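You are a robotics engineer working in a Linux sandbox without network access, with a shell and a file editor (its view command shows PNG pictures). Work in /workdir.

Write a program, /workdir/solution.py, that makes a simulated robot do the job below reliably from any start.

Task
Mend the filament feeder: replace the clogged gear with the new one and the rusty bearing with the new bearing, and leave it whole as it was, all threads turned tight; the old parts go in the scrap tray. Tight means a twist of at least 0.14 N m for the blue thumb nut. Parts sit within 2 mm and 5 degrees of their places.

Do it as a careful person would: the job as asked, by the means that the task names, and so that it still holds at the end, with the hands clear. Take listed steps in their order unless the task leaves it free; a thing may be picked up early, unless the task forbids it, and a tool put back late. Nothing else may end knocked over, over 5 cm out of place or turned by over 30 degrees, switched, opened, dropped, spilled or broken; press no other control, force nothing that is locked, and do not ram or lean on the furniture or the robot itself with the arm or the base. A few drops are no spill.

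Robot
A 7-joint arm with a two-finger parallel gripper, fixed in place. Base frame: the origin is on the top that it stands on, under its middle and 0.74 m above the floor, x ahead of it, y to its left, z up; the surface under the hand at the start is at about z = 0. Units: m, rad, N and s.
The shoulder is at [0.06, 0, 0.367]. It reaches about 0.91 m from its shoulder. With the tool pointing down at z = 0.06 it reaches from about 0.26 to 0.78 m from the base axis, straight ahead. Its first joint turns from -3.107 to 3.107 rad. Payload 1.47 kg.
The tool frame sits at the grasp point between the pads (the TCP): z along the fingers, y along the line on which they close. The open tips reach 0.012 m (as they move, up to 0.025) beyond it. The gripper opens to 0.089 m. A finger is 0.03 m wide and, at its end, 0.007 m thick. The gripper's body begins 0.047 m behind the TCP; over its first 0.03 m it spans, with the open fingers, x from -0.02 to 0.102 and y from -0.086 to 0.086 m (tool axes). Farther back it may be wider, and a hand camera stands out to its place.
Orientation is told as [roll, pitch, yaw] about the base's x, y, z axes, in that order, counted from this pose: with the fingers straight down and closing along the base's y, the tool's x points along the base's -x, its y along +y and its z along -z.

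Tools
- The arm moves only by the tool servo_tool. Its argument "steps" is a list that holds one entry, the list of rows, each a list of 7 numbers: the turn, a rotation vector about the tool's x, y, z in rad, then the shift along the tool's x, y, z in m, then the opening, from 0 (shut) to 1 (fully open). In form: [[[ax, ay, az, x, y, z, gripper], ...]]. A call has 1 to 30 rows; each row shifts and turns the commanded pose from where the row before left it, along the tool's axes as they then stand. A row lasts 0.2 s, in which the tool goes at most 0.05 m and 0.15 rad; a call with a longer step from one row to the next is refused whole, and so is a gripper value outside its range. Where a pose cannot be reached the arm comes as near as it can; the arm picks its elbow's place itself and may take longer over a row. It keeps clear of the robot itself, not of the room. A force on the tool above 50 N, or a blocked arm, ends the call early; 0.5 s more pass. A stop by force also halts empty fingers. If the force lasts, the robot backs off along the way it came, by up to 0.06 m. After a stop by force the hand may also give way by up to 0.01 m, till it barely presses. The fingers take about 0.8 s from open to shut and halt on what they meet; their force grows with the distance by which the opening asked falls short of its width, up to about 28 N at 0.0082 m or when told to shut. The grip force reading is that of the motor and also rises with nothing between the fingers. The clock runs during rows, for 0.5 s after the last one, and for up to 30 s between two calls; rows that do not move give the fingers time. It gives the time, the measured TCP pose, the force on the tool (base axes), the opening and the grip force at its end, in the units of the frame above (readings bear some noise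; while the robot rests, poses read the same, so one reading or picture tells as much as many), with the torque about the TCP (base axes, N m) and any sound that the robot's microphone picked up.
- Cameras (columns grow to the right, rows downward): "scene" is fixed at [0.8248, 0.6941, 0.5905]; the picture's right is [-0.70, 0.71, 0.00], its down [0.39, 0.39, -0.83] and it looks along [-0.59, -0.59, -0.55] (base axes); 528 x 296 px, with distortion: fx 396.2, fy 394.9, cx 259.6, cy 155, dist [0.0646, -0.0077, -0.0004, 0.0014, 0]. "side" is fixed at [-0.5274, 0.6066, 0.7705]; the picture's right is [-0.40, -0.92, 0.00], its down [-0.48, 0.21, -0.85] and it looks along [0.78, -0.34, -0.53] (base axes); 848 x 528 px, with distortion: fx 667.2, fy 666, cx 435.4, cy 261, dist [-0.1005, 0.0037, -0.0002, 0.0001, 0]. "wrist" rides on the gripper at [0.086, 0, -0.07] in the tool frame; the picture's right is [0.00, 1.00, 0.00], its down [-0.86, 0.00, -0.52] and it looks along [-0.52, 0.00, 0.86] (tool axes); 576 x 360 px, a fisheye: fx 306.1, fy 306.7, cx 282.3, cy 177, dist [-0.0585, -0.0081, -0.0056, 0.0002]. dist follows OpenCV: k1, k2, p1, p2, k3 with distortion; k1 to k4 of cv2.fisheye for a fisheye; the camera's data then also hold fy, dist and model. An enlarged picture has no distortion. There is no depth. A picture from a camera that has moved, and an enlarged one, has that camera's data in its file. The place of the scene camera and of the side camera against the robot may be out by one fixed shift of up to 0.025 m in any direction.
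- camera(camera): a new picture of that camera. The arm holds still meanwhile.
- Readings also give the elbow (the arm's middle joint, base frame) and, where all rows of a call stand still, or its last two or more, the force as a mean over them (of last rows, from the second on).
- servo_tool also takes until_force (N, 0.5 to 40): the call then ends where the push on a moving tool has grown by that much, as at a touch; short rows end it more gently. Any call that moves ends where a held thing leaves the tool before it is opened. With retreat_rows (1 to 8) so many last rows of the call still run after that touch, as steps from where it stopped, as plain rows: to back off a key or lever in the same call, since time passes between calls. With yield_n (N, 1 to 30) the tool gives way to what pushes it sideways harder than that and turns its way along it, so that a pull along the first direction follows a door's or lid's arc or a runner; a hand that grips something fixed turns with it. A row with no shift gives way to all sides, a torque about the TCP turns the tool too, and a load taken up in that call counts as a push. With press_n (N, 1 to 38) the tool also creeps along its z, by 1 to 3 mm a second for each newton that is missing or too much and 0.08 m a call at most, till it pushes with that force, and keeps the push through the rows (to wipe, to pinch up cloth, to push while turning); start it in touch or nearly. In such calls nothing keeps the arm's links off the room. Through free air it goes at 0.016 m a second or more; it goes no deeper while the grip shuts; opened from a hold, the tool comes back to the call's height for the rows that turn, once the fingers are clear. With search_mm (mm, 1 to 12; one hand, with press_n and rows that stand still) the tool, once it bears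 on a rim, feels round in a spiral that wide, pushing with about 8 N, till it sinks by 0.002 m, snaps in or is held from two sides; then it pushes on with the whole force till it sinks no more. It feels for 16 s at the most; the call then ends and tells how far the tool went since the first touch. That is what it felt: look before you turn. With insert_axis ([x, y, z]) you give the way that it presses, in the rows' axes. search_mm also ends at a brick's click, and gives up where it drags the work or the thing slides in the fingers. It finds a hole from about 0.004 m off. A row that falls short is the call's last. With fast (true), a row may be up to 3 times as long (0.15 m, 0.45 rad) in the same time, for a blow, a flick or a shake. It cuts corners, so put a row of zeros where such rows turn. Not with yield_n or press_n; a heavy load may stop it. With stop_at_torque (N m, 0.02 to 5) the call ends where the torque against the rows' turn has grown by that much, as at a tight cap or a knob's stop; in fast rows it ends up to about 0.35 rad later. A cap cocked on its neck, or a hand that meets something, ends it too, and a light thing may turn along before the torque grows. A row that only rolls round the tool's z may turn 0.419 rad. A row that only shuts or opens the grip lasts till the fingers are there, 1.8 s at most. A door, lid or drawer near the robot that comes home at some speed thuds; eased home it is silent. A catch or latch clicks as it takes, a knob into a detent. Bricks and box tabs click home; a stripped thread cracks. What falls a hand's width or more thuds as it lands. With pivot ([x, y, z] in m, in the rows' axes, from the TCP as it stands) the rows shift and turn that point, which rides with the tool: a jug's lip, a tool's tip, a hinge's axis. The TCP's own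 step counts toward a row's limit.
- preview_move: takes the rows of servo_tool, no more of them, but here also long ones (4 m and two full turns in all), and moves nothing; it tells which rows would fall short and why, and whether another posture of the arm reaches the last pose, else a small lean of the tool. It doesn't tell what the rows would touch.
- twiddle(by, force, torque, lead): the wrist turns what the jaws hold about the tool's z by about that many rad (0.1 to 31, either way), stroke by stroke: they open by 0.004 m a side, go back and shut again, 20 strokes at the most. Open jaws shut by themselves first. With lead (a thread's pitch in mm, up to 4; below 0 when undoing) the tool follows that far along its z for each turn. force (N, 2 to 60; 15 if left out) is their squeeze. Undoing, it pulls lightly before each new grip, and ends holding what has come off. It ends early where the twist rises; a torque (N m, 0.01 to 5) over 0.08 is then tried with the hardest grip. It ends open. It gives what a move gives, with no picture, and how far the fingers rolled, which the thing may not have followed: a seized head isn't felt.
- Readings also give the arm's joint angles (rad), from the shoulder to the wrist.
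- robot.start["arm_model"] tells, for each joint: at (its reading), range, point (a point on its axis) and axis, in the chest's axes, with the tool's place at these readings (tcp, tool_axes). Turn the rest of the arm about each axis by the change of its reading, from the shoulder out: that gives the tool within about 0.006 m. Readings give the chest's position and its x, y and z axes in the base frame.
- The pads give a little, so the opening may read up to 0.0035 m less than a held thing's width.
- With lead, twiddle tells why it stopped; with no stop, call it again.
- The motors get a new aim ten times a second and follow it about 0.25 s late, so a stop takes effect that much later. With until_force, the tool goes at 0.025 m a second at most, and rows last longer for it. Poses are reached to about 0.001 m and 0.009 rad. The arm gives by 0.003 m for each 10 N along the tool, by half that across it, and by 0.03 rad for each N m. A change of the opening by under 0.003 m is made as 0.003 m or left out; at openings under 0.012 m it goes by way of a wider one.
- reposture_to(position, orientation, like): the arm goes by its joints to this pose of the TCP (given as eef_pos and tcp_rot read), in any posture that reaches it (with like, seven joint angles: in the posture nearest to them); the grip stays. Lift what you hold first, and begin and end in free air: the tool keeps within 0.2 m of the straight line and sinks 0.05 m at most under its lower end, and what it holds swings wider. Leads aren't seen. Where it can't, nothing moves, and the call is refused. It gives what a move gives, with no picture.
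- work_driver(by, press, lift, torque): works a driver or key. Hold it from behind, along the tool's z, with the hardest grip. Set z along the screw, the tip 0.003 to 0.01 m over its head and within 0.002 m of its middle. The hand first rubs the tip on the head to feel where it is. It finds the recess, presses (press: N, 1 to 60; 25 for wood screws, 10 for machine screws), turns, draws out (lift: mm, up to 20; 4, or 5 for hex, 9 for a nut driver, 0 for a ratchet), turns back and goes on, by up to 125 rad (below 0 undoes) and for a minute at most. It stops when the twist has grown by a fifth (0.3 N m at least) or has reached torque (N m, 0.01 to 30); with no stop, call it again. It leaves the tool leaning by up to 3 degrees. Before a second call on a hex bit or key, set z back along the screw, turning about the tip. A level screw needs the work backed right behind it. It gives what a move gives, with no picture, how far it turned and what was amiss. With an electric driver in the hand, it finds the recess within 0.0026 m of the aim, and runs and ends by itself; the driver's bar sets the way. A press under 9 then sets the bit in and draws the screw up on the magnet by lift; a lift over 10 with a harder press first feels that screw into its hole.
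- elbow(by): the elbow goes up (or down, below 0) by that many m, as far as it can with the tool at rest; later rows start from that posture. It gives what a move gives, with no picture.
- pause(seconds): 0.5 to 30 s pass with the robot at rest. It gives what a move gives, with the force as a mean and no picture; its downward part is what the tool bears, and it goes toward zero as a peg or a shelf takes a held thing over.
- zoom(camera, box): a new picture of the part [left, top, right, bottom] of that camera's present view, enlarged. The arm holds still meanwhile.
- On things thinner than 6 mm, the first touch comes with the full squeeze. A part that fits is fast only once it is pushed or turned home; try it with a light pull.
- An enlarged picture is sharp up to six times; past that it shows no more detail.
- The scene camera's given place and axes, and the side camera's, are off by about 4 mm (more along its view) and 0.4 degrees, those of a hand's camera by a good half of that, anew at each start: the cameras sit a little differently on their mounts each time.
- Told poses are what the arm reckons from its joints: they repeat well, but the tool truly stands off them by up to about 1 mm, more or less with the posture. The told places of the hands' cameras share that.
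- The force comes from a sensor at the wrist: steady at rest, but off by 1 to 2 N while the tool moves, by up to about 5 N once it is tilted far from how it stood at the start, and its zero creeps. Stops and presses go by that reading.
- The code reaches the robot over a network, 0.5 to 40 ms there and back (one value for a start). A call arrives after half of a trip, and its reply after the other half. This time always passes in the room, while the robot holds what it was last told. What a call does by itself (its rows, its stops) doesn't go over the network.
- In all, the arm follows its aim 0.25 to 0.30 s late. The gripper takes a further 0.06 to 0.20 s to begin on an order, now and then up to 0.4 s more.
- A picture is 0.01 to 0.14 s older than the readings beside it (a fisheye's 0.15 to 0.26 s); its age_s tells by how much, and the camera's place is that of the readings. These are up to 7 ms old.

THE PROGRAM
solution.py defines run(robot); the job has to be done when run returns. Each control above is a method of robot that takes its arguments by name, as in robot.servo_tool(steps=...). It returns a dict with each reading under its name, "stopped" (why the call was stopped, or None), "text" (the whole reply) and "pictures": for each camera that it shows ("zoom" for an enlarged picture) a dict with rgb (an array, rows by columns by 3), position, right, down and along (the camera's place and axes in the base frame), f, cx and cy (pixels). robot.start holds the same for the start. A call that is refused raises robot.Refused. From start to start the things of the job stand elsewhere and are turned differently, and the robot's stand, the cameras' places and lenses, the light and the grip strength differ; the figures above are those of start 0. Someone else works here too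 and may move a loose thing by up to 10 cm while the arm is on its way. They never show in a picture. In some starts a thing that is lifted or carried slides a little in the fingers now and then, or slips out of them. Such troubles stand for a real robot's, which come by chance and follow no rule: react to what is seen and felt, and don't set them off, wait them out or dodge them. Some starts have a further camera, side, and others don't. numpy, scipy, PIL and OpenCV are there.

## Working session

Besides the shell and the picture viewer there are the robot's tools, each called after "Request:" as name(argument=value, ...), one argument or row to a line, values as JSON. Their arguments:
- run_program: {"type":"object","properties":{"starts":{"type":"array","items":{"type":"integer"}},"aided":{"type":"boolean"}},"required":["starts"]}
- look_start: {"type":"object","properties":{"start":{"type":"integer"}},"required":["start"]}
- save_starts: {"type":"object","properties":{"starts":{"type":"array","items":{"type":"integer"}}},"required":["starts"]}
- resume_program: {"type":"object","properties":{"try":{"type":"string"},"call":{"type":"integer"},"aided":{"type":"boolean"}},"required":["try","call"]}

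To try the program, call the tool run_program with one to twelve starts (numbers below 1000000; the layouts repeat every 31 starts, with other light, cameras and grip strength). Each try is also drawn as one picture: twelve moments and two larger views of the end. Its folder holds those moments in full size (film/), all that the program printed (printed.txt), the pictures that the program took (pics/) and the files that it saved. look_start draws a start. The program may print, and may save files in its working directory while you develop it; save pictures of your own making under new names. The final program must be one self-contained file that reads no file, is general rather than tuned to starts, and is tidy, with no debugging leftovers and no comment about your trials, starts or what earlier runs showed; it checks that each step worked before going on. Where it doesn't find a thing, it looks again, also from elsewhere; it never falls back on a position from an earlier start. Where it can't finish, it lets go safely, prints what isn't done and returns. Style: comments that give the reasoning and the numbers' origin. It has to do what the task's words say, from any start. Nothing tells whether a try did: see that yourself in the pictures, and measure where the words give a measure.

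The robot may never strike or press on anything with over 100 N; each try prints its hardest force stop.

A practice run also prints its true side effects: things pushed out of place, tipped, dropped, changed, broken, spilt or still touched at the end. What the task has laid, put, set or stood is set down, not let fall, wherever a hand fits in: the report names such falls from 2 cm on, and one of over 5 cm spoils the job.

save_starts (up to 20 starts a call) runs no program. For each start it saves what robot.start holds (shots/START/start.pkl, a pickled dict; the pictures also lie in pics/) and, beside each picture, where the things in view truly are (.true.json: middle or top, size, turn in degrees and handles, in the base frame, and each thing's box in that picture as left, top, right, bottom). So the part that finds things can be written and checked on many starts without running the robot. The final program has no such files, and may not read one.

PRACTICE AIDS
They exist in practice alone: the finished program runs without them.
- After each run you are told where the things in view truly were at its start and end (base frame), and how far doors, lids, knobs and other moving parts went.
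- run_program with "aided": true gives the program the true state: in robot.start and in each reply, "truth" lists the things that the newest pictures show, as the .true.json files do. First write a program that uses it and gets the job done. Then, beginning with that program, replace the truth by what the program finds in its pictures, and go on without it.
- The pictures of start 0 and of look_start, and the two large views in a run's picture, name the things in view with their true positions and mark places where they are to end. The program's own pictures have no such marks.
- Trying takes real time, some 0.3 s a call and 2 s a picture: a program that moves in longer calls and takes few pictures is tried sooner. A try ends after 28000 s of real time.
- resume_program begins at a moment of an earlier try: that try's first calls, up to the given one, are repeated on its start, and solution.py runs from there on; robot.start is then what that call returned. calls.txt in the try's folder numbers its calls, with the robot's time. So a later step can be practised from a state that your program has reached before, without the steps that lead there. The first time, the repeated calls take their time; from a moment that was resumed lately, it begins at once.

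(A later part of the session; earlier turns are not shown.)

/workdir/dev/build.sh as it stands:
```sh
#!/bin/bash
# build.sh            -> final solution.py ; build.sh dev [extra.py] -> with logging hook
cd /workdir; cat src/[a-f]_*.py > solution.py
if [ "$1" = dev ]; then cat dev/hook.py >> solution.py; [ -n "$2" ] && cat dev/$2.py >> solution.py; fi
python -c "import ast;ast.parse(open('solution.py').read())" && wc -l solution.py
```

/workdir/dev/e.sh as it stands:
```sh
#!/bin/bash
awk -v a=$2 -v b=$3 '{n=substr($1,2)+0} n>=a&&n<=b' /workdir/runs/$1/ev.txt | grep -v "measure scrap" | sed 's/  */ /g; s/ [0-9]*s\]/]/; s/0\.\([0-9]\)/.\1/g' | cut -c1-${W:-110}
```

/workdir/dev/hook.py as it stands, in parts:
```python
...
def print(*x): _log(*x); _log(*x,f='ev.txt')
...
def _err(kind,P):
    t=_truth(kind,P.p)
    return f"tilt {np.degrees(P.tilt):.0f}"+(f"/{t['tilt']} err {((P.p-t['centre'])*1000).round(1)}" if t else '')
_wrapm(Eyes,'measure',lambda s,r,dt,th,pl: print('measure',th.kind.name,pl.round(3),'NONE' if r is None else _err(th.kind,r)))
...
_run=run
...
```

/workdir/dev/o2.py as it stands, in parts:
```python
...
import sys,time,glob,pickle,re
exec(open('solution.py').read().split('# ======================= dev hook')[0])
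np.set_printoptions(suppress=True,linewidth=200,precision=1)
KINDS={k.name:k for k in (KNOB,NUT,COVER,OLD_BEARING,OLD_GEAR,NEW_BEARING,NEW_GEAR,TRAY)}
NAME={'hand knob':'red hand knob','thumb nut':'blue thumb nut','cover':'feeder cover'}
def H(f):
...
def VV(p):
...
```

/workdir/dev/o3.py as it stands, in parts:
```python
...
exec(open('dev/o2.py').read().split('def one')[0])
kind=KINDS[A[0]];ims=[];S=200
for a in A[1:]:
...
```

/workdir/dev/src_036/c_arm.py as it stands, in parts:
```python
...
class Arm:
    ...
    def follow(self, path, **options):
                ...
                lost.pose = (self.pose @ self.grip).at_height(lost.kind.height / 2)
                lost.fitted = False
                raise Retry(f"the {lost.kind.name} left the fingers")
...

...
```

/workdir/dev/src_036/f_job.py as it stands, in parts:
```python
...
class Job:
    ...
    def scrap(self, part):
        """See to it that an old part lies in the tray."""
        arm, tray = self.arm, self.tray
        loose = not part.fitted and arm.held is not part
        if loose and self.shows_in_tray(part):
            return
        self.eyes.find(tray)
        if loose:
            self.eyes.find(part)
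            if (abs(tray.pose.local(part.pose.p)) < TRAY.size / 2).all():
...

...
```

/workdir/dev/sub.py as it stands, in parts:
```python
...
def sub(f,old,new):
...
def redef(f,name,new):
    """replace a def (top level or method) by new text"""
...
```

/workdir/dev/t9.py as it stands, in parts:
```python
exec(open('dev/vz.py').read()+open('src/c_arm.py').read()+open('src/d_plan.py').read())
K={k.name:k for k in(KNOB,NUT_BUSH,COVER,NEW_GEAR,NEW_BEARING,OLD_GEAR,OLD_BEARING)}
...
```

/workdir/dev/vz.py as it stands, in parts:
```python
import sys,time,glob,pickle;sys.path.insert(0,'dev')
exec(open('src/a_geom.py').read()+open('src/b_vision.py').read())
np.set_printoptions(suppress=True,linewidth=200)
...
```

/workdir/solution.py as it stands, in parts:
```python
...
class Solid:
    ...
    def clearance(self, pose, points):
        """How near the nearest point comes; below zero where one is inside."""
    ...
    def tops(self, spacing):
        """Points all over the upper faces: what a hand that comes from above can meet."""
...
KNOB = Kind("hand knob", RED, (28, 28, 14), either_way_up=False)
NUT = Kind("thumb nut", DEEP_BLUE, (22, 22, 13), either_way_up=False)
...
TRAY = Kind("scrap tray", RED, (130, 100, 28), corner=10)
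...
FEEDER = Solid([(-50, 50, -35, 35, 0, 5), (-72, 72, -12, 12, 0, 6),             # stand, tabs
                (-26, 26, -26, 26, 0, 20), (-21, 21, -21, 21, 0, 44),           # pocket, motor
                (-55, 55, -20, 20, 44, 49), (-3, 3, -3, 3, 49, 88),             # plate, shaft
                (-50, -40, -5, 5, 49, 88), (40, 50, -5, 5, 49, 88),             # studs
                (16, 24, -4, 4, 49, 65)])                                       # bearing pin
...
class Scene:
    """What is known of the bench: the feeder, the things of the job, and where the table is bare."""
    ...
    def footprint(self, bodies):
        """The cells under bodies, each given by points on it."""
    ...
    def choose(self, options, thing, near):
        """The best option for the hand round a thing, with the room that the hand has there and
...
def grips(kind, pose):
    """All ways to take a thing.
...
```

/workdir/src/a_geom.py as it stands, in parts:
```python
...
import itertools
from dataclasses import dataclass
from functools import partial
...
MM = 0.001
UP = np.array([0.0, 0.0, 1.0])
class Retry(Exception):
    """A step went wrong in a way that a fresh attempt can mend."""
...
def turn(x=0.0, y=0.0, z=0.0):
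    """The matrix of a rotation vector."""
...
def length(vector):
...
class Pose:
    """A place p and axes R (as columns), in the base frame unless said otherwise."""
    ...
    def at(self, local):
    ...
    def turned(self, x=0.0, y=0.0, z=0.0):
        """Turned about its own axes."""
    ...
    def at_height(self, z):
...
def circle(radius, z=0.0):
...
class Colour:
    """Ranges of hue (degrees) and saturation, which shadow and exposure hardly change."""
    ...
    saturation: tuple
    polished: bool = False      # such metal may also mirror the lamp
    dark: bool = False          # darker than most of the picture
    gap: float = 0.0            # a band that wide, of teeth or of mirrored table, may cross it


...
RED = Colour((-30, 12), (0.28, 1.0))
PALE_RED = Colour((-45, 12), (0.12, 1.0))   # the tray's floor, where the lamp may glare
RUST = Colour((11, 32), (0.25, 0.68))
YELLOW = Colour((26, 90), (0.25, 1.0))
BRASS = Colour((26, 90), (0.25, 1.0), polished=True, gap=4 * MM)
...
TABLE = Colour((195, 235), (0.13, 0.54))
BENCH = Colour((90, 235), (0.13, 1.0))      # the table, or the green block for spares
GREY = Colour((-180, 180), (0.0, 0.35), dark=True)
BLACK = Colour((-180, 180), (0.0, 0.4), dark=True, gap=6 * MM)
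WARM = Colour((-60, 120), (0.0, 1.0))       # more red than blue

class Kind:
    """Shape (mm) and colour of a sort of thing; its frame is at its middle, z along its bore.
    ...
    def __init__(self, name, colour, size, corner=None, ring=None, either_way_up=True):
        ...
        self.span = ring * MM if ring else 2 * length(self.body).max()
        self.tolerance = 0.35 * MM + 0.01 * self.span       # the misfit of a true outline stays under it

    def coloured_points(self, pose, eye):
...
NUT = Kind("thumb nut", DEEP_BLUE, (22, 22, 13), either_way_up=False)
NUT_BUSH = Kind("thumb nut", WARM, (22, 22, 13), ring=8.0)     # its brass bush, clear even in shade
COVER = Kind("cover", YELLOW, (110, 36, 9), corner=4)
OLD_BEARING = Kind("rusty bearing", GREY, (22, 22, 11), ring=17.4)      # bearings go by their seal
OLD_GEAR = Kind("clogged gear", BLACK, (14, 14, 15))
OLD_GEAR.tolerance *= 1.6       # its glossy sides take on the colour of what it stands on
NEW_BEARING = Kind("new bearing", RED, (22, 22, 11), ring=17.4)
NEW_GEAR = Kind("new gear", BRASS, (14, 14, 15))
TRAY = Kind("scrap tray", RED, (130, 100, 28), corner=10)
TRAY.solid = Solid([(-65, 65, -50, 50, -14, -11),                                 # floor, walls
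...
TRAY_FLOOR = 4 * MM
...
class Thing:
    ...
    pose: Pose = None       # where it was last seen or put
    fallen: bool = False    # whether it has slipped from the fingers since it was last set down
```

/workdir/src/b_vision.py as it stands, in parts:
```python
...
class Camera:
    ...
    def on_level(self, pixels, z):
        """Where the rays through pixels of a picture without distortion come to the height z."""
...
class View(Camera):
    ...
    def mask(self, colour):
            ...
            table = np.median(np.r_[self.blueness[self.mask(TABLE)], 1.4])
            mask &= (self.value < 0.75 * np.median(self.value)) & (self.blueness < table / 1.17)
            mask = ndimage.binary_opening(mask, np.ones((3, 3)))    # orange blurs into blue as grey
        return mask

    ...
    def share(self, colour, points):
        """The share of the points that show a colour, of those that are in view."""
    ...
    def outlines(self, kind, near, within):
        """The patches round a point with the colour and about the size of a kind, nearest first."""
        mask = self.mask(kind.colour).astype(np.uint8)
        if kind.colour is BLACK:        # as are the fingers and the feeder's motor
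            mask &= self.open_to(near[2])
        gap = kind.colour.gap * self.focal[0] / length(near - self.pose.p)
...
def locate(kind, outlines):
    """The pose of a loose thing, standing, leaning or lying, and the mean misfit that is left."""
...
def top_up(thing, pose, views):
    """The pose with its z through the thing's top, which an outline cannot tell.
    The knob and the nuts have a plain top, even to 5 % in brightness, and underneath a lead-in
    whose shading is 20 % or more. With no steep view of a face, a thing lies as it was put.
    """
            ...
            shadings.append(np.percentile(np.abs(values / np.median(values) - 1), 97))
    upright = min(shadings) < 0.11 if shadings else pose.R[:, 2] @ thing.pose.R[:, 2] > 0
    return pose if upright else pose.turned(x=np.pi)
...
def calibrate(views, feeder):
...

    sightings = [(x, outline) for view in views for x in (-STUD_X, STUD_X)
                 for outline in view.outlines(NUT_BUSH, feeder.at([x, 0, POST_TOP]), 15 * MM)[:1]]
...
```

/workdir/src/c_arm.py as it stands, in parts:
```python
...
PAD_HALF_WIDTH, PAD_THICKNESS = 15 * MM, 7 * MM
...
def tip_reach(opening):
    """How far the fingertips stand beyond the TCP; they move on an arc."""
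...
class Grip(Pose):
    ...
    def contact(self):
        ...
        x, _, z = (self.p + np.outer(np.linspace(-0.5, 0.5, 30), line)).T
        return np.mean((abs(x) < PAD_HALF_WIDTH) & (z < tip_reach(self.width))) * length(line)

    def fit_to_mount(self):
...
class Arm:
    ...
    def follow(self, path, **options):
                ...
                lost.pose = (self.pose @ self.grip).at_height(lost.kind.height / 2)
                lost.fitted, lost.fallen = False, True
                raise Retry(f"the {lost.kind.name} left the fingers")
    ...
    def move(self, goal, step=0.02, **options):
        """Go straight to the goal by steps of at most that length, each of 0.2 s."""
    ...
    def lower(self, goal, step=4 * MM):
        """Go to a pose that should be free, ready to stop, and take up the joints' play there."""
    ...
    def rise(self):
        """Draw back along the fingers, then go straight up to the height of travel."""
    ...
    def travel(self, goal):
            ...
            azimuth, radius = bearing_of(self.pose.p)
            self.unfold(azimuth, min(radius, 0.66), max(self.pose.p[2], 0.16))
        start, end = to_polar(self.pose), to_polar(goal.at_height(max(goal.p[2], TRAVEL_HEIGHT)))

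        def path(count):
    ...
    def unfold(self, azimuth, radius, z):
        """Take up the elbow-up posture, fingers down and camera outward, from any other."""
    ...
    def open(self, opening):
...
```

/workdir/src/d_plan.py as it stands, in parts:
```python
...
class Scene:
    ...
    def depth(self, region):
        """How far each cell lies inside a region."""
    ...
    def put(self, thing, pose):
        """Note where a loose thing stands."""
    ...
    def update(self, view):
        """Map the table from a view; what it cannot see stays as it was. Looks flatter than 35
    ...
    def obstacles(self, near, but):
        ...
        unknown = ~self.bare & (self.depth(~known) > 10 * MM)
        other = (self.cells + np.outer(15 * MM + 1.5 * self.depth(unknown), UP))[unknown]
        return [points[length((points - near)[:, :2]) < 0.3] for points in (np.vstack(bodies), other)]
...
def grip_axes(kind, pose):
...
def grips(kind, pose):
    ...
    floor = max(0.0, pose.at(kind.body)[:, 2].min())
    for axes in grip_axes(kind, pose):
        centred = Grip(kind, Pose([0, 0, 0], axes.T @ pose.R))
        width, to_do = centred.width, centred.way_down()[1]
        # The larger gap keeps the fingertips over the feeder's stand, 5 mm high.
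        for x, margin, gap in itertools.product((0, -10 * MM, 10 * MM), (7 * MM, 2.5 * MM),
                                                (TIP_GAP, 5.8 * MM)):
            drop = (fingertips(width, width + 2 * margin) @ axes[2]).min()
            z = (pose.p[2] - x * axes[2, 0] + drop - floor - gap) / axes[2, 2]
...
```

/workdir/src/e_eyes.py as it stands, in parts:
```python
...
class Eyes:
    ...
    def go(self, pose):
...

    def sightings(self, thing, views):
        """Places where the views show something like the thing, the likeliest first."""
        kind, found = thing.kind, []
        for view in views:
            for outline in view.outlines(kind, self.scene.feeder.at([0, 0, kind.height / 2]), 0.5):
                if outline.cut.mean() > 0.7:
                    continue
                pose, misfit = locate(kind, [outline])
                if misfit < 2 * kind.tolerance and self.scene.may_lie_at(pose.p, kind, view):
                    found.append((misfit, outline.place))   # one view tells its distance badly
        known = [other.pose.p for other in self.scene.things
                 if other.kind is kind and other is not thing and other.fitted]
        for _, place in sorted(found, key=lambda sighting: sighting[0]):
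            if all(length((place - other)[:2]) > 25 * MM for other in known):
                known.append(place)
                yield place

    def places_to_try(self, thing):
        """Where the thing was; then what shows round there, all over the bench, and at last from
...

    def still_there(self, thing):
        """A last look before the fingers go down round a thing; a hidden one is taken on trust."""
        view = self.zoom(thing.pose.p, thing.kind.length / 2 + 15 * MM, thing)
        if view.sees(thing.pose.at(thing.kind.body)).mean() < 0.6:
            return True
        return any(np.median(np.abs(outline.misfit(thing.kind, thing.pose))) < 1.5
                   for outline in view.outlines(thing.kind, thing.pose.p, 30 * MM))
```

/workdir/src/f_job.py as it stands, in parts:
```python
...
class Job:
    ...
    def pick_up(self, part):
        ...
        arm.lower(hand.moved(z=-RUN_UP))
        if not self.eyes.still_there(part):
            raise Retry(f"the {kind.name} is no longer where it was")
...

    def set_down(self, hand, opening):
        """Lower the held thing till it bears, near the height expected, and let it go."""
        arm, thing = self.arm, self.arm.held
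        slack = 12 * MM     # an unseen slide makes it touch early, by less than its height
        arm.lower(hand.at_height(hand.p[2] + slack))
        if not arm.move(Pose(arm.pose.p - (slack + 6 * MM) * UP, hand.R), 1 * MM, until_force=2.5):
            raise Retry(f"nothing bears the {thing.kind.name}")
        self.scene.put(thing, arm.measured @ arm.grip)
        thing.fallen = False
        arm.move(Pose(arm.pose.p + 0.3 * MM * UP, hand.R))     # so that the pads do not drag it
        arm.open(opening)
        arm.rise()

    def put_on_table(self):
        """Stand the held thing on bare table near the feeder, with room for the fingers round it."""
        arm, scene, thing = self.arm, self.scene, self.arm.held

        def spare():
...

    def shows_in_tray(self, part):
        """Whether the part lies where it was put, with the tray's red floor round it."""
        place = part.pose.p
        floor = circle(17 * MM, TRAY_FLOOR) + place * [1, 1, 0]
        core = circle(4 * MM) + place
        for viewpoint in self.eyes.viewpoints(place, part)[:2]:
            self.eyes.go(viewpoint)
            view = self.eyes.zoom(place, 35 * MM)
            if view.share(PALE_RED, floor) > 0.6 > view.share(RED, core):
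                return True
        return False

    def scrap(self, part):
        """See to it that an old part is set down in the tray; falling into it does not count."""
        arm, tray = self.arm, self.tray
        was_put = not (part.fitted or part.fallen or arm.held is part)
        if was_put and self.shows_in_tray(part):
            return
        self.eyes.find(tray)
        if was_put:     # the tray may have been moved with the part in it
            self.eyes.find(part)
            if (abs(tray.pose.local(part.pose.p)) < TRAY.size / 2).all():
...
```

View /workdir/v/a.png

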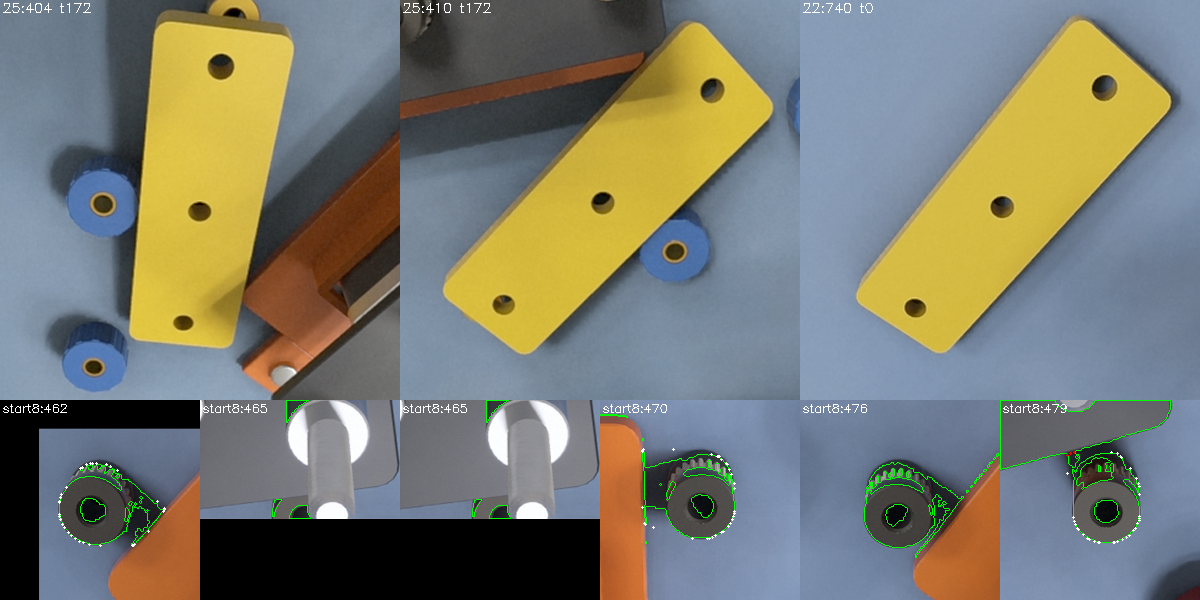

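```bash
cd /workdir; cat > /tmp/e.py <<'EOF'
import sys; sys.path.insert(0,'dev')
from sub import *
# colours and kinds
sub('a_geom.py','''    polished: bool = False      # such metal may also mirror the lamp
    dark: bool = False          # darker than most of the picture
''','''    dark: tuple = None          # range of brightness, against that of most of the picture
    polished: bool = False      # such metal may also mirror the lamp
    common: bool = False        # the feeder or the fingers have it too
''')
sub('a_geom.py','RUST = Colour((11, 32), (0.25, 0.68))','RUST = Colour((11, 32), (0.25, 0.68), common=True)')
sub('a_geom.py','''GREY = Colour((-180, 180), (0.0, 0.35), dark=True)
BLACK = Colour((-180, 180), (0.0, 0.4), dark=True, gap=6 * MM)
''','''GREY = Colour((-180, 180), (0.0, 0.35), dark=(0.22, 0.75), common=True)     # deep shade has 0.13
BLACK = Colour((-180, 180), (0.0, 0.4), dark=(0.0, 0.75), common=True, gap=6 * MM)
''')
sub('a_geom.py','''        self.tolerance = 0.35 * MM + 0.01 * self.span       # the misfit of a true outline stays under it
''','''        self.tolerance = 0.35 * MM + 0.01 * self.span       # a true outline's misfit stays under it
        self.looks = [self]                                 # the ways in which it can be told
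''')
sub('a_geom.py','''OLD_BEARING = Kind("rusty bearing", GREY, (22, 22, 11), ring=17.4)      # bearings go by their seal
OLD_GEAR = Kind("clogged gear", BLACK, (14, 14, 15))
OLD_GEAR.tolerance *= 1.6       # its glossy sides take on the colour of what it stands on
NEW_BEARING = Kind("new bearing", RED, (22, 22, 11), ring=17.4)
NEW_GEAR = Kind("new gear", BRASS, (14, 14, 15))
''','''NEW_BEARING = Kind("new bearing", RED, (22, 22, 11), ring=17.4)     # only its seal has a colour
NEW_GEAR = Kind("new gear", BRASS, (14, 14, 15))
OLD_BEARING = Kind("rusty bearing", RUST, (22, 22, 11))
OLD_GEAR = Kind("clogged gear", BLACK, (14, 14, 15))
# The old parts' sides blend into deep shade and into the tray's red; their grey faces do not.
OLD_BEARING.looks.append(Kind("its seal", GREY, (22, 22, 11), ring=17.4))
OLD_GEAR.looks.append(Kind("its face", GREY, (14, 14, 15), ring=14))
''')
sub('a_geom.py','''NUT_BUSH = Kind("thumb nut", WARM, (22, 22, 13), ring=8.0)     # its brass bush, clear even in shade''','''NUT_BUSH = Kind("its brass bush", WARM, (22, 22, 13), ring=8.0)     # sharp even in shade''')
sub('a_geom.py','''    fallen: bool = False    # whether it has slipped from the fingers since it was last set down
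''','')
sub('b_vision.py','''            mask &= (self.value < 0.75 * np.median(self.value)) & (self.blueness < table / 1.17)
''','''            darkest, brightest = np.array(colour.dark) * np.median(self.value)
            mask &= (darkest <= self.value) & (self.value < brightest) & (self.blueness < table / 1.17)
''')
sub('b_vision.py','''        if kind.colour is BLACK:        # as are the fingers and the feeder's motor
''','''        if kind.colour.common:
''')
sub('b_vision.py','whose shading is 20 % or more.','whose shading is 15 % or more.')
sub('b_vision.py','min(shadings) < 0.11','min(shadings) < 0.1')
# arm
sub('c_arm.py','lost.fitted, lost.fallen = False, True','lost.fitted = False')
sub('c_arm.py','''            self.unfold(azimuth, min(radius, 0.66), max(self.pose.p[2], 0.16))
''','''            with contextlib.suppress(self.robot.Refused):   # the next travel tries again
                self.unfold(azimuth, np.clip(radius, 0.27, 0.66), max(self.pose.p[2], 0.16))
''')
# plan
sub('d_plan.py','1.5 * self.depth(unknown)','2.5 * self.depth(unknown)')
sub('d_plan.py','''        for x, margin, gap in itertools.product((0, -10 * MM, 10 * MM), (7 * MM, 2.5 * MM),
                                                (TIP_GAP, 5.8 * MM)):
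''','''        for x, margin, gap in itertools.product(offsets, (7 * MM, 2.5 * MM), (TIP_GAP, 5.8 * MM)):
''')
sub('d_plan.py','''    for axes in grip_axes(kind, pose):
''','''    offsets = np.array([0, -10, 10] if kind.round else [0, -12, 12, -26, 26]) * MM
    for axes in grip_axes(kind, pose):
''')
sub('c_arm.py','''        return np.mean((abs(x) < PAD_HALF_WIDTH) & (z < tip_reach(self.width))) * length(line)
''','''        beside = abs(x) < PAD_HALF_WIDTH + (self.kind.length - self.kind.width) / 2
        return np.mean(beside & (z < tip_reach(self.width))) * length(line)
''')
# eyes
redef('e_eyes.py','sightings','''
    def sightings(self, thing, views):
        """Places where the views show something like the thing, the likeliest first."""
        kind, found = thing.kind, []
        for view, look in itertools.product(views, kind.looks):
            for outline in view.outlines(look, self.scene.feeder.at([0, 0, kind.height / 2]), 0.5):
                if outline.cut.mean() > 0.7:
                    continue
                pose, misfit = locate(look, [outline])
                if misfit < 2 * look.tolerance and self.scene.may_lie_at(pose.p, kind, view):
                    found.append((misfit, outline.place))   # one view tells its distance badly
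        known = [other.pose.p for other in self.scene.things
                 if other.kind is kind and other is not thing and other.fitted]
        for _, place in sorted(found, key=lambda sighting: sighting[0]):
            if all(length((place - other)[:2]) > 25 * MM for other in known):
                known.append(place)
                yield place
''')
redef('e_eyes.py','measure','''
    def agreed_pose(self, thing, place, views):
        """The thing's pose near a place, on which the most views agree, two at least; or None."""
        seen = {look: [outline for view in views for outline in view.outlines(look, place, 35 * MM)[:1]]
                for look in thing.kind.looks}
        for count in range(len(views), 1, -1):
            fits = [locate(look, some) for look, outlines in seen.items()
                    for some in itertools.combinations(outlines, count)
                    if sum(1 - outline.cut.mean() for outline in some) > 0.8]
            for pose, misfit in sorted(fits, key=lambda result: result[1]):
                if misfit < thing.kind.tolerance and any(
                        self.scene.may_lie_at(pose.p, thing.kind, view) for view in views):
                    return top_up(thing, pose, views)
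        return None

    def measure(self, thing, place):
        """The thing's pose, or None if it is not at that place. Two views do for one that stands
        flat on the table; any other is harder to judge and gets four."""
        kind, views = thing.kind, []
        for viewpoint in self.viewpoints(place, thing):
            self.go(viewpoint)
            self.scene.update(self.view())
            views.append(self.zoom(place, kind.length / 2 + 35 * MM, thing))
            if len(views) == 2:
                if not any(view.outlines(look, place, 35 * MM) for view in views for look in kind.looks):
                    return None
                pose = self.agreed_pose(thing, place, views)
                if pose and pose.tilt < 0.001:
                    return pose
        return self.agreed_pose(thing, place, views)
''')
redef('e_eyes.py','still_there','''
    def still_there(self, thing):
        """A last look before the fingers go down round a thing: its outline is where it was, or
        at least no table shows in its place."""
        kind, pose = thing.kind, thing.pose
        view = self.zoom(pose.p, kind.length / 2 + 15 * MM, thing)
        return view.share(TABLE, pose.at(0.6 * kind.body)) < 0.1 or any(
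            np.median(np.abs(outline.misfit(kind, pose))) < 1.5
            for outline in view.outlines(kind, pose.p, 30 * MM))
''')
# job
redef('f_job.py','set_down','''
    def set_down(self, hand, opening):
        """Lower the held thing till it bears, and let it go.

        An unseen slide makes it touch early by up to 12 mm; the cover may also have swung.
        """
        arm, thing = self.arm, self.arm.held
        swing, slide = (thing.kind.length - thing.kind.width) / 2, 12 * MM
        arm.lower(hand.at_height(hand.p[2] + swing + slide))
        if not any(way and arm.move(Pose(arm.pose.p - way * UP, hand.R), step, until_force=force)
                   for way, step, force in [(swing, 4 * MM, 5), (slide + 6 * MM, 1 * MM, 2.5)]):
            raise Retry(f"nothing bears the {thing.kind.name}")
        self.scene.put(thing, arm.measured @ arm.grip)
        arm.move(Pose(arm.pose.p + 0.3 * MM * UP, hand.R))     # so that the pads do not drag it
        arm.open(opening)
        arm.rise()
''')
redef('f_job.py','shows_in_tray','''
    def shows_in_tray(self, part):
        """Whether the part lies where it was left, with the tray's red floor round it."""
        place = part.pose.p
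        floor = circle(17 * MM, TRAY_FLOOR) + place * [1, 1, 0]
        for viewpoint in self.eyes.viewpoints(place, part)[:2]:
            self.eyes.go(viewpoint)
            view = self.eyes.zoom(place, 35 * MM, part)
            if view.share(PALE_RED, floor) > 0.6 and any(
                    view.outlines(look, place, 12 * MM) for look in part.kind.looks):
                return True
        return False
''')
sub('f_job.py','''        """See to it that an old part is set down in the tray; falling into it does not count."""
        arm, tray = self.arm, self.tray
        was_put = not (part.fitted or part.fallen or arm.held is part)
        if was_put and self.shows_in_tray(part):
            return
        self.eyes.find(tray)
        if was_put:     # the tray may have been moved with the part in it
''','''        """See to it that an old part lies in the tray."""
        arm, tray = self.arm, self.tray
        loose = not (part.fitted or arm.held is part)
        if loose and self.shows_in_tray(part):
            return
        self.eyes.find(tray)
        if loose:       # it may have rolled in the tray, or have been moved with it
''')
EOF
python /tmp/e.py; dev/build.sh; cat > dev/o6.py <<'EOF'
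# replay measure() of old parts through agreed_pose, and shows_in_tray
import sys
exec(open('dev/o2.py').read().split('def one')[0])
class S:
    def may_lie_at(s,*a): return True
E=Eyes.__new__(Eyes);E.scene=S()
def VT(p,name,TT):
    v=VV(p)
    for t in p['truth'] or []:
        if 'centre' in t: TT[t['name']]=t
    for t in TT.values():
        k=KINDS.get({b:a for a,b in NAME.items()}.get(t['name'],t['name']))
        if k and t['name']!=name: v.screens.append((k.solid,Pose(t['centre'],turn(z=np.radians(t['yaw'])))))
    return v
def one(d):
    out=[];pics=[];TT={};ok=0;sh=0
    for l in open(d+'/log.txt'):
        m=re.match(r'\[(\d+) \d+s\] (.*)',l)
        if not m: continue
        n,t=int(m[1]),m[2]
        if t.startswith('zoom zoom<shows'):
            p=H(f'{d}/p{n:04d}.pkl');c=VT(p,'',TT).on_level([288,288],.01)[0]
            T=min((TT[k] for k in('clogged gear','rusty bearing') if k in TT),key=lambda t:length(t['centre']-c));pl=np.array(T['centre'])
            if length(pl-c)<.02:
                v=VT(p,T['name'],TT);r=[len(v.outlines(k,pl,.012)) for k in KINDS[T['name']].looks];sh+=1
                if not any(r): out.append(f"{d[5:]} {n} SHOWS {T['name']} {r}")
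        if t.startswith('zoom zoom<measure') and 'feeder' not in t: pics.append(n)
        m=re.match(r'measure (.*?) \[(.*?)\] (.*)',t)
        if m:
            kind=KINDS[m[1]];place=np.array(m[2].split(),float);pp,pics=pics,[];place[2]=max(place[2],kind.height/2)
            if kind not in (OLD_GEAR,OLD_BEARING) or len(out)>11: continue
            vs=[VT(H(f'{d}/p{i:04d}.pkl'),kind.name,TT) for i in pp];T=TT.get(kind.name);t0=time.process_time()
            P=E.agreed_pose(Thing(kind),place,vs);near=T and length((T['centre']-place)[:2])<.035
            if P or near: out.append(f"{d[5:]} {n} {kind.name} {len(vs)}v {'' if near else 'FALSE'} "+(f"tilt {np.degrees(P.tilt):.0f}/{T['tilt']} err {(P.p-T['centre'])*1000}" if P else 'NONE')+f' {time.process_time()-t0:.0f}s')
    return out+[f'shows {sh}']*0
from multiprocessing import Pool
print('\n'.join(sum(Pool(2).map(one,[d for a in sys.argv[1:] for d in sorted(glob.glob(f'runs/{a}*'))]),[])))
EOF
OMP_NUM_THREADS=1 python dev/o6.py 035 037 038
```

```text
1632 solution.pymultiprocessing.pool.RemoteTraceback: 
"""
Traceback (most recent call last):
  File "/workdir/dev/o6.py", line 34, in one
    if P or near: out.append(f"{d[5:]} {n} {kind.name} {len(vs)}v {'' if near else 'FALSE'} "+(f"tilt {np.degrees(P.tilt):.0f}/{T['tilt']} err {(P.p-T['centre'])*1000}" if P else 'NONE')+f' {time.process_time()-t0:.0f}s')
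                                                                                                                                ~^^^^^^^^
TypeError: 'NoneType' object is not subscriptable
"""

The above exception was the direct cause of the following exception:

Traceback (most recent call last):
  File "/workdir/dev/o6.py", line 37, in <module>
    print('\n'.join(sum(Pool(2).map(one,[d for a in sys.argv[1:] for d in sorted(glob.glob(f'runs/{a}*'))]),[])))
                        ~~~~~~~~~~~^^^^^^^^^^^^^^^^^^^^^^^^^^^^^^^^^^^^^^^^^^^^^^^^^^^^^^^^^^^^^^^^^^^^^^^^
TypeError: 'NoneType' object is not subscriptable
```

```bash
cd /workdir; sed -i "s/T=TT.get(kind.name);/T=TT.get(kind.name,dict(tilt=-1,centre=[0,0,0]));/" dev/o6.py; OMP_NUM_THREADS=1 python dev/o6.py 035 037 038 2>&1 | tail -70
```

```text
multiprocessing.pool.RemoteTraceback: 
"""
Traceback (most recent call last):
  File "/workdir/dev/o6.py", line 23, in one
    T=min((TT[k] for k in('clogged gear','rusty bearing') if k in TT),key=lambda t:length(t['centre']-c));pl=np.array(T['centre'])
ValueError: min() iterable argument is empty
"""

The above exception was the direct cause of the following exception:

Traceback (most recent call last):
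  File "/workdir/dev/o6.py", line 37, in <module>
    print('\n'.join(sum(Pool(2).map(one,[d for a in sys.argv[1:] for d in sorted(glob.glob(f'runs/{a}*'))]),[])))
                        ~~~~~~~~~~~^^^^^^^^^^^^^^^^^^^^^^^^^^^^^^^^^^^^^^^^^^^^^^^^^^^^^^^^^^^^^^^^^^^^^^^^
ValueError: min() iterable argument is empty
```

```bash
cd /workdir; sed -i "s/key=lambda t:length(t\['centre'\]-c));pl/key=lambda t:length(t['centre']-c),default=dict(centre=[0,0,0]));pl/" dev/o6.py; OMP_NUM_THREADS=1 python dev/o6.py 035 037 038 2>&1 | tail -70 | cut -c1-100
```

```text
037_start14 407 rusty bearing 3v  tilt 22/158 err [ 0.2  0.7 -0.1] 1s
037_start14 419 rusty bearing 4v  tilt 25/158 err [0.6 0.5 0.2] 1s
037_start14 486 rusty bearing 4v  tilt 25/158 err [0.5 0.6 0.3] 1s
037_start14 498 rusty bearing 4v  tilt 25/158 err [0.6 0.5 0.6] 2s
037_start14 514 rusty bearing 4v  tilt 25/158 err [0.5 0.7 0.2] 1s
037_start14 530 rusty bearing 4v  tilt 26/158 err [0.6 0.6 0.4] 1s
037_start14 585 rusty bearing 4v  tilt 26/158 err [0.6 0.5 0.4] 3s
037_start14 625 rusty bearing 4v  tilt 25/158 err [0.7 0.5 0.2] 2s
037_start14 681 rusty bearing 4v  tilt 0/158 err [-0.6  2.2 -3.5] 2s
037_start14 695 rusty bearing 4v  tilt 26/158 err [0.8 0.7 0.2] 2s
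037_start14 711 rusty bearing 4v  tilt 26/158 err [0.6 0.5 0.2] 1s
037_start14 725 rusty bearing 4v  tilt 25/158 err [0.9 0.7 0.2] 2s
038_start15 397 rusty bearing 4v  tilt 0/0 err [-0.3  1.  -0.5] 2s
038_start15 405 rusty bearing 2v  tilt 0/0 err [-0.6  0.7 -0.5] 1s
038_start15 464 clogged gear 3v  NONE 2s
038_start17 416 rusty bearing 2v FALSE tilt 3/-1 err [347.3 104.1   9.6] 1s
038_start17 473 clogged gear 3v FALSE tilt 1/-1 err [357.5 119.1  11.1] 1s
038_start19 371 rusty bearing 4v  tilt 88/90 err [ 0.9 -0.1  0.8] 3s
038_start19 523 clogged gear 2v  tilt 85/90 err [1.7 0.6 1. ] 1s
038_start19 551 clogged gear 2v  tilt 71/90 err [0.7 0.9 1.5] 1s
038_start19 669 clogged gear 2v  tilt 81/90 err [-10.7   5.1   0.6] 1s
038_start19 696 clogged gear 2v  NONE 1s
038_start19 717 clogged gear 2v  NONE 1s
038_start19 816 clogged gear 2v  tilt 81/90 err [-10.8   4.8   0.5] 1s
038_start22 393 rusty bearing 3v  tilt 0/0 err [ 0.6 -0.6 -0.5] 1s
038_start22 468 clogged gear 3v  tilt 3/0 err [ 0.7 -1.2  0. ] 1s
038_start22 495 clogged gear 2v  tilt 5/0 err [ 0.2 -1.2 -0. ] 1s
038_start23 328 rusty bearing 2v  tilt 4/0 err [0.2 0.3 0.5] 1s
038_start23 402 clogged gear 2v  NONE 1s
038_start8 397 rusty bearing 2v  tilt 2/0 err [ 0.3  0.1 -0. ] 1s
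038_start8 479 clogged gear 4v  NONE 4s
038_start8 493 clogged gear 4v  NONE 4s
038_start8 513 clogged gear 4v  NONE 3s
038_start8 535 clogged gear 4v  NONE 3s
038_start8 555 clogged gear 4v  NONE 4s
038_start8 593 clogged gear 4v  NONE 4s
038_start8 626 clogged gear 4v  NONE 4s
```

```bash
cd /workdir; sed -i "s/^kind=KINDS\[A\[0\]\];ims=\[\];S=200/kind=KINDS[A[0].strip('+')];nm=kind.name;kind=kind.looks[A[0].count('+')];kind.name=nm;ims=[];S=200/" dev/o3.py; python dev/o3.py 'clogged gear+' 038_start8:493,626 038_start23:402 038_start19:696 038_start15:464 037_start14:816; cp v/a.png v/b.png; python dev/o3.py 'clogged gear' 038_start8:493,626 038_start23:402 038_start19:696 038_start15:464 037_start14:816;  python -c "
import cv2,numpy as np
cv2.imwrite('v/a.png',np.vstack([cv2.imread('v/b.png'),cv2.imread('v/a.png')]))"
```

```text
(no output)
```

View /workdir/v/a.png

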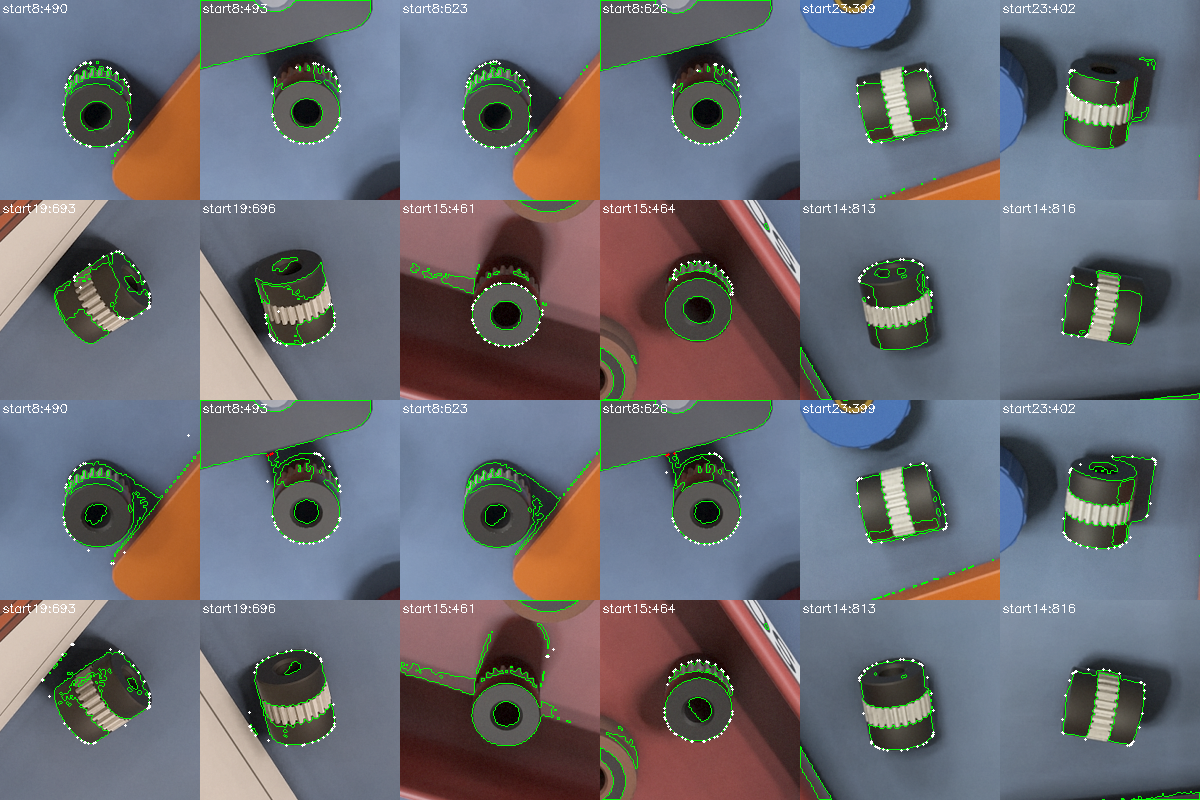

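```bash
cd /workdir; cat > /tmp/e.py <<'EOF'
import sys; sys.path.insert(0,'dev')
from sub import *
sub('a_geom.py','''# The old parts' sides blend into deep shade and into the tray's red; their grey faces do not.
OLD_BEARING.looks.append(Kind("its seal", GREY, (22, 22, 11), ring=17.4))
OLD_GEAR.looks.append(Kind("its face", GREY, (14, 14, 15), ring=14))
''','''# Rust blends into the tray's red, and the black gear into its own shadow.
OLD_BEARING.looks.append(Kind("its seal", GREY, (22, 22, 11), ring=17.4))
OLD_GEAR.looks.append(Kind("its lit part", replace(GREY, gap=BLACK.gap), (14, 14, 15)))
OLD_GEAR.tolerance *= 1.8       # up to 3 mm of its unlit side may be missing
''')
sub('a_geom.py','import dataclass','import dataclass, replace')
sub('e_eyes.py','misfit < 2 * look.tolerance','misfit < 2 * kind.tolerance')
EOF
python /tmp/e.py; dev/build.sh; OMP_NUM_THREADS=1 python dev/o6.py 035 037_start1 038 2>&1 | grep -v "rusty bearing .v  tilt" | tail -70 | cut -c1-100
```

```text
1633 solution.py
038_start15 464 clogged gear 3v  tilt 11/0 err [-0.2  1.9  0.8] 1s
038_start17 416 rusty bearing 2v FALSE tilt 3/-1 err [347.3 104.1   9.6] 1s
038_start17 473 clogged gear 3v FALSE tilt 11/-1 err [357.  118.2  11.3] 2s
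038_start19 523 clogged gear 2v  tilt 87/90 err [1.3 0.2 0.6] 1s
038_start19 551 clogged gear 2v  tilt 86/90 err [1.  0.2 0.5] 1s
038_start19 669 clogged gear 2v  tilt 84/90 err [1.1 0.5 0.4] 1s
038_start19 696 clogged gear 2v  tilt 84/90 err [1.4 0.2 0.8] 1s
038_start19 717 clogged gear 2v  tilt 86/90 err [1.5 0.4 0.8] 1s
038_start19 816 clogged gear 2v  tilt 86/90 err [0.9 0.2 0. ] 1s
038_start22 468 clogged gear 3v  tilt 19/0 err [1.8 0.4 0.6] 1s
038_start22 495 clogged gear 2v  tilt 19/0 err [ 0.3  1.3 -0. ] 1s
038_start23 402 clogged gear 2v  tilt 85/90 err [-0.1 -0.8  0.1] 1s
038_start8 479 clogged gear 4v  tilt 0/180 err [ 1.3  0.5 -0.5] 1s
038_start8 493 clogged gear 4v  tilt 0/180 err [ 1.1  0.3 -0.5] 1s
038_start8 513 clogged gear 4v  tilt 0/180 err [ 1.1  0.4 -0.5] 1s
038_start8 535 clogged gear 4v  tilt 0/180 err [ 1.2  0.3 -0.5] 2s
038_start8 555 clogged gear 4v  tilt 0/180 err [ 1.1  0.2 -0.5] 1s
038_start8 593 clogged gear 4v  tilt 13/180 err [1.4 0.3 3. ] 2s
038_start8 626 clogged gear 4v  tilt 0/180 err [ 1.2  0.2 -0.5] 1s
```

```bash
cd /workdir; cat > dev/o7.py <<'EOF'
# how often is there no room for a fallen part?
import sys,time,collections
exec(open('solution.py').read().split('# ======================= dev hook')[0])
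from scipy.spatial import cKDTree
def dense(kind): return np.vstack([kind.body*[1,1,s] for s in (1,.6,.2)])
def case(i):
    rng=np.random.default_rng(i);kind=[NUT,KNOB,NEW_GEAR,NEW_BEARING][i%4];lying=i//4%2;by=['stand','tray','part','in tray','on stand'][i//8%5]
    feeder=Pose([rng.uniform(.35,.55),0,0],turn(z=rng.uniform(0,6.3)));th=Thing(kind);tray=Thing(TRAY);other=Thing(KNOB if kind is NUT else NUT)
    s=Scene(feeder,[th,tray,other]);s.bare[:]=True;s.bare&=~s.footprint([feeder.at(FEEDER.tops(.003))])
    s.put(tray,Pose([.42,.22,.014],turn(z=rng.uniform(0,3))));s.put(other,Pose([.45,-.2,other.kind.height/2]))
    R=turn(z=rng.uniform(0,6.3))@turn(x=lying*np.pi/2);z=(kind.width if lying else kind.height)/2+{'in tray':.004,'on stand':.0051}.get(by,0)
    solid,at={'stand':(FEEDER,feeder),'on stand':(FEEDER,feeder),'part':(other.kind.solid,other.pose)}.get(by,(TRAY.solid,tray.pose))
    d=turn(z=rng.uniform(0,6.3))[:,0];P=None
    for r in (np.arange(0,.1,.0005) if by=='in tray' else np.arange(.13,0,-.0005)):
        Q=Pose([*(at.p+d*r)[:2],z],R);pts=Q.at(dense(kind))
        if (length((pts-at.p)[:,:2]).min()<other.kind.width/2 if by=='part' else solid.clearance(at,pts)<0): break
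        P=Q
    s.put(th,P)
    try: o=s.choose(list(grips(kind,P)),th,P.p);return (by,lying,kind.name),1
    except Retry: return (by,lying,kind.name),0
from multiprocessing import Pool
C=collections.defaultdict(list)
for k,v in Pool(2).map(case,range(int(sys.argv[1]))): C[k].append(v)
for by in ['stand','tray','part','in tray','on stand']:
    for l in (0,1): print(by,'lying' if l else 'flat',*[f'{k[2]} {sum(v)}/{len(v)}' for k,v in sorted(C.items()) if k[:2]==(by,l)])
EOF
time OMP_NUM_THREADS=1 python dev/o7.py 240
```

```text
stand flat hand knob 6/6 new bearing 6/6 new gear 6/6 thumb nut 6/6
stand lying hand knob 6/6 new bearing 6/6 new gear 6/6 thumb nut 6/6
tray flat hand knob 6/6 new bearing 6/6 new gear 6/6 thumb nut 6/6
tray lying hand knob 6/6 new bearing 6/6 new gear 6/6 thumb nut 6/6
part flat hand knob 6/6 new bearing 6/6 new gear 6/6 thumb nut 6/6
part lying hand knob 6/6 new bearing 6/6 new gear 6/6 thumb nut 6/6
in tray flat hand knob 6/6 new bearing 6/6 new gear 5/6 thumb nut 6/6
in tray lying hand knob 6/6 new bearing 6/6 new gear 5/6 thumb nut 6/6
on stand flat hand knob 6/6 new bearing 5/6 new gear 4/6 thumb nut 6/6
on stand lying hand knob 6/6 new bearing 5/6 new gear 4/6 thumb nut 6/6
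real	3m0.700s
user	5m40.973s
sys	0m2.522s
```

```bash
cd /workdir; cat > dev/flip.py <<'EOF'

# ---- practice: turn parts over / on their rim first, then let the job cope
def _main(robot):
    mount=Job.mount; done=set(); real=top_up
    def m2(s,part):
        if part not in done and part.kind is not COVER and part is not s.nuts[1]:
            done.add(part); k=part.kind; e=k.either_way_up
            try:
                for i in range(1 if e else 2):
                    s.eyes.find(part); k.either_way_up=False
                    part.pose=part.pose.turned(x=np.pi); s.pick_up(part); s.arm.rise(); s.put_on_table(); part.pose=part.pose.turned(x=np.pi); k.either_way_up=e
            finally: k.either_way_up=e; print('DROP: upset',k.name)
        return mount(s,part)
    Job.mount=m2
    _run(robot)
EOF
sed -i 's/return f"tilt {np.degrees(P.tilt):.0f}"/return f"tilt {np.degrees(np.arccos(np.clip(P.R[2,2],-1,1))):.0f}"/' dev/hook.py
cat > dev/sum.sh <<'EOF'
#!/bin/bash
for d in /workdir/runs/$1_*; do echo "== ${d##*/}"; grep -E "Again|DROP|SHORT|FORCE|Stopped|mended|CRASH|Error" $d/ev.txt | sed -e 's/ [0-9]*s\]/]/; s/  */ /g; s/\. / /g; s/\.\]/]/g; s/Not done.*//; s/Again: //' | awk '/DROP/{d=$1} !($1==d&&/left the/){k=$0; sub(/^[^ ]* /,"",k); if(k==p){c++} else {if(c)print "   x"c+1; c=0; print}; p=k} END{if(c)print "   x"c+1}' | cut -c1-120; done
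EOF
chmod +x dev/sum.sh; dev/build.sh dev flip
```

```text
1712 solution.py
```

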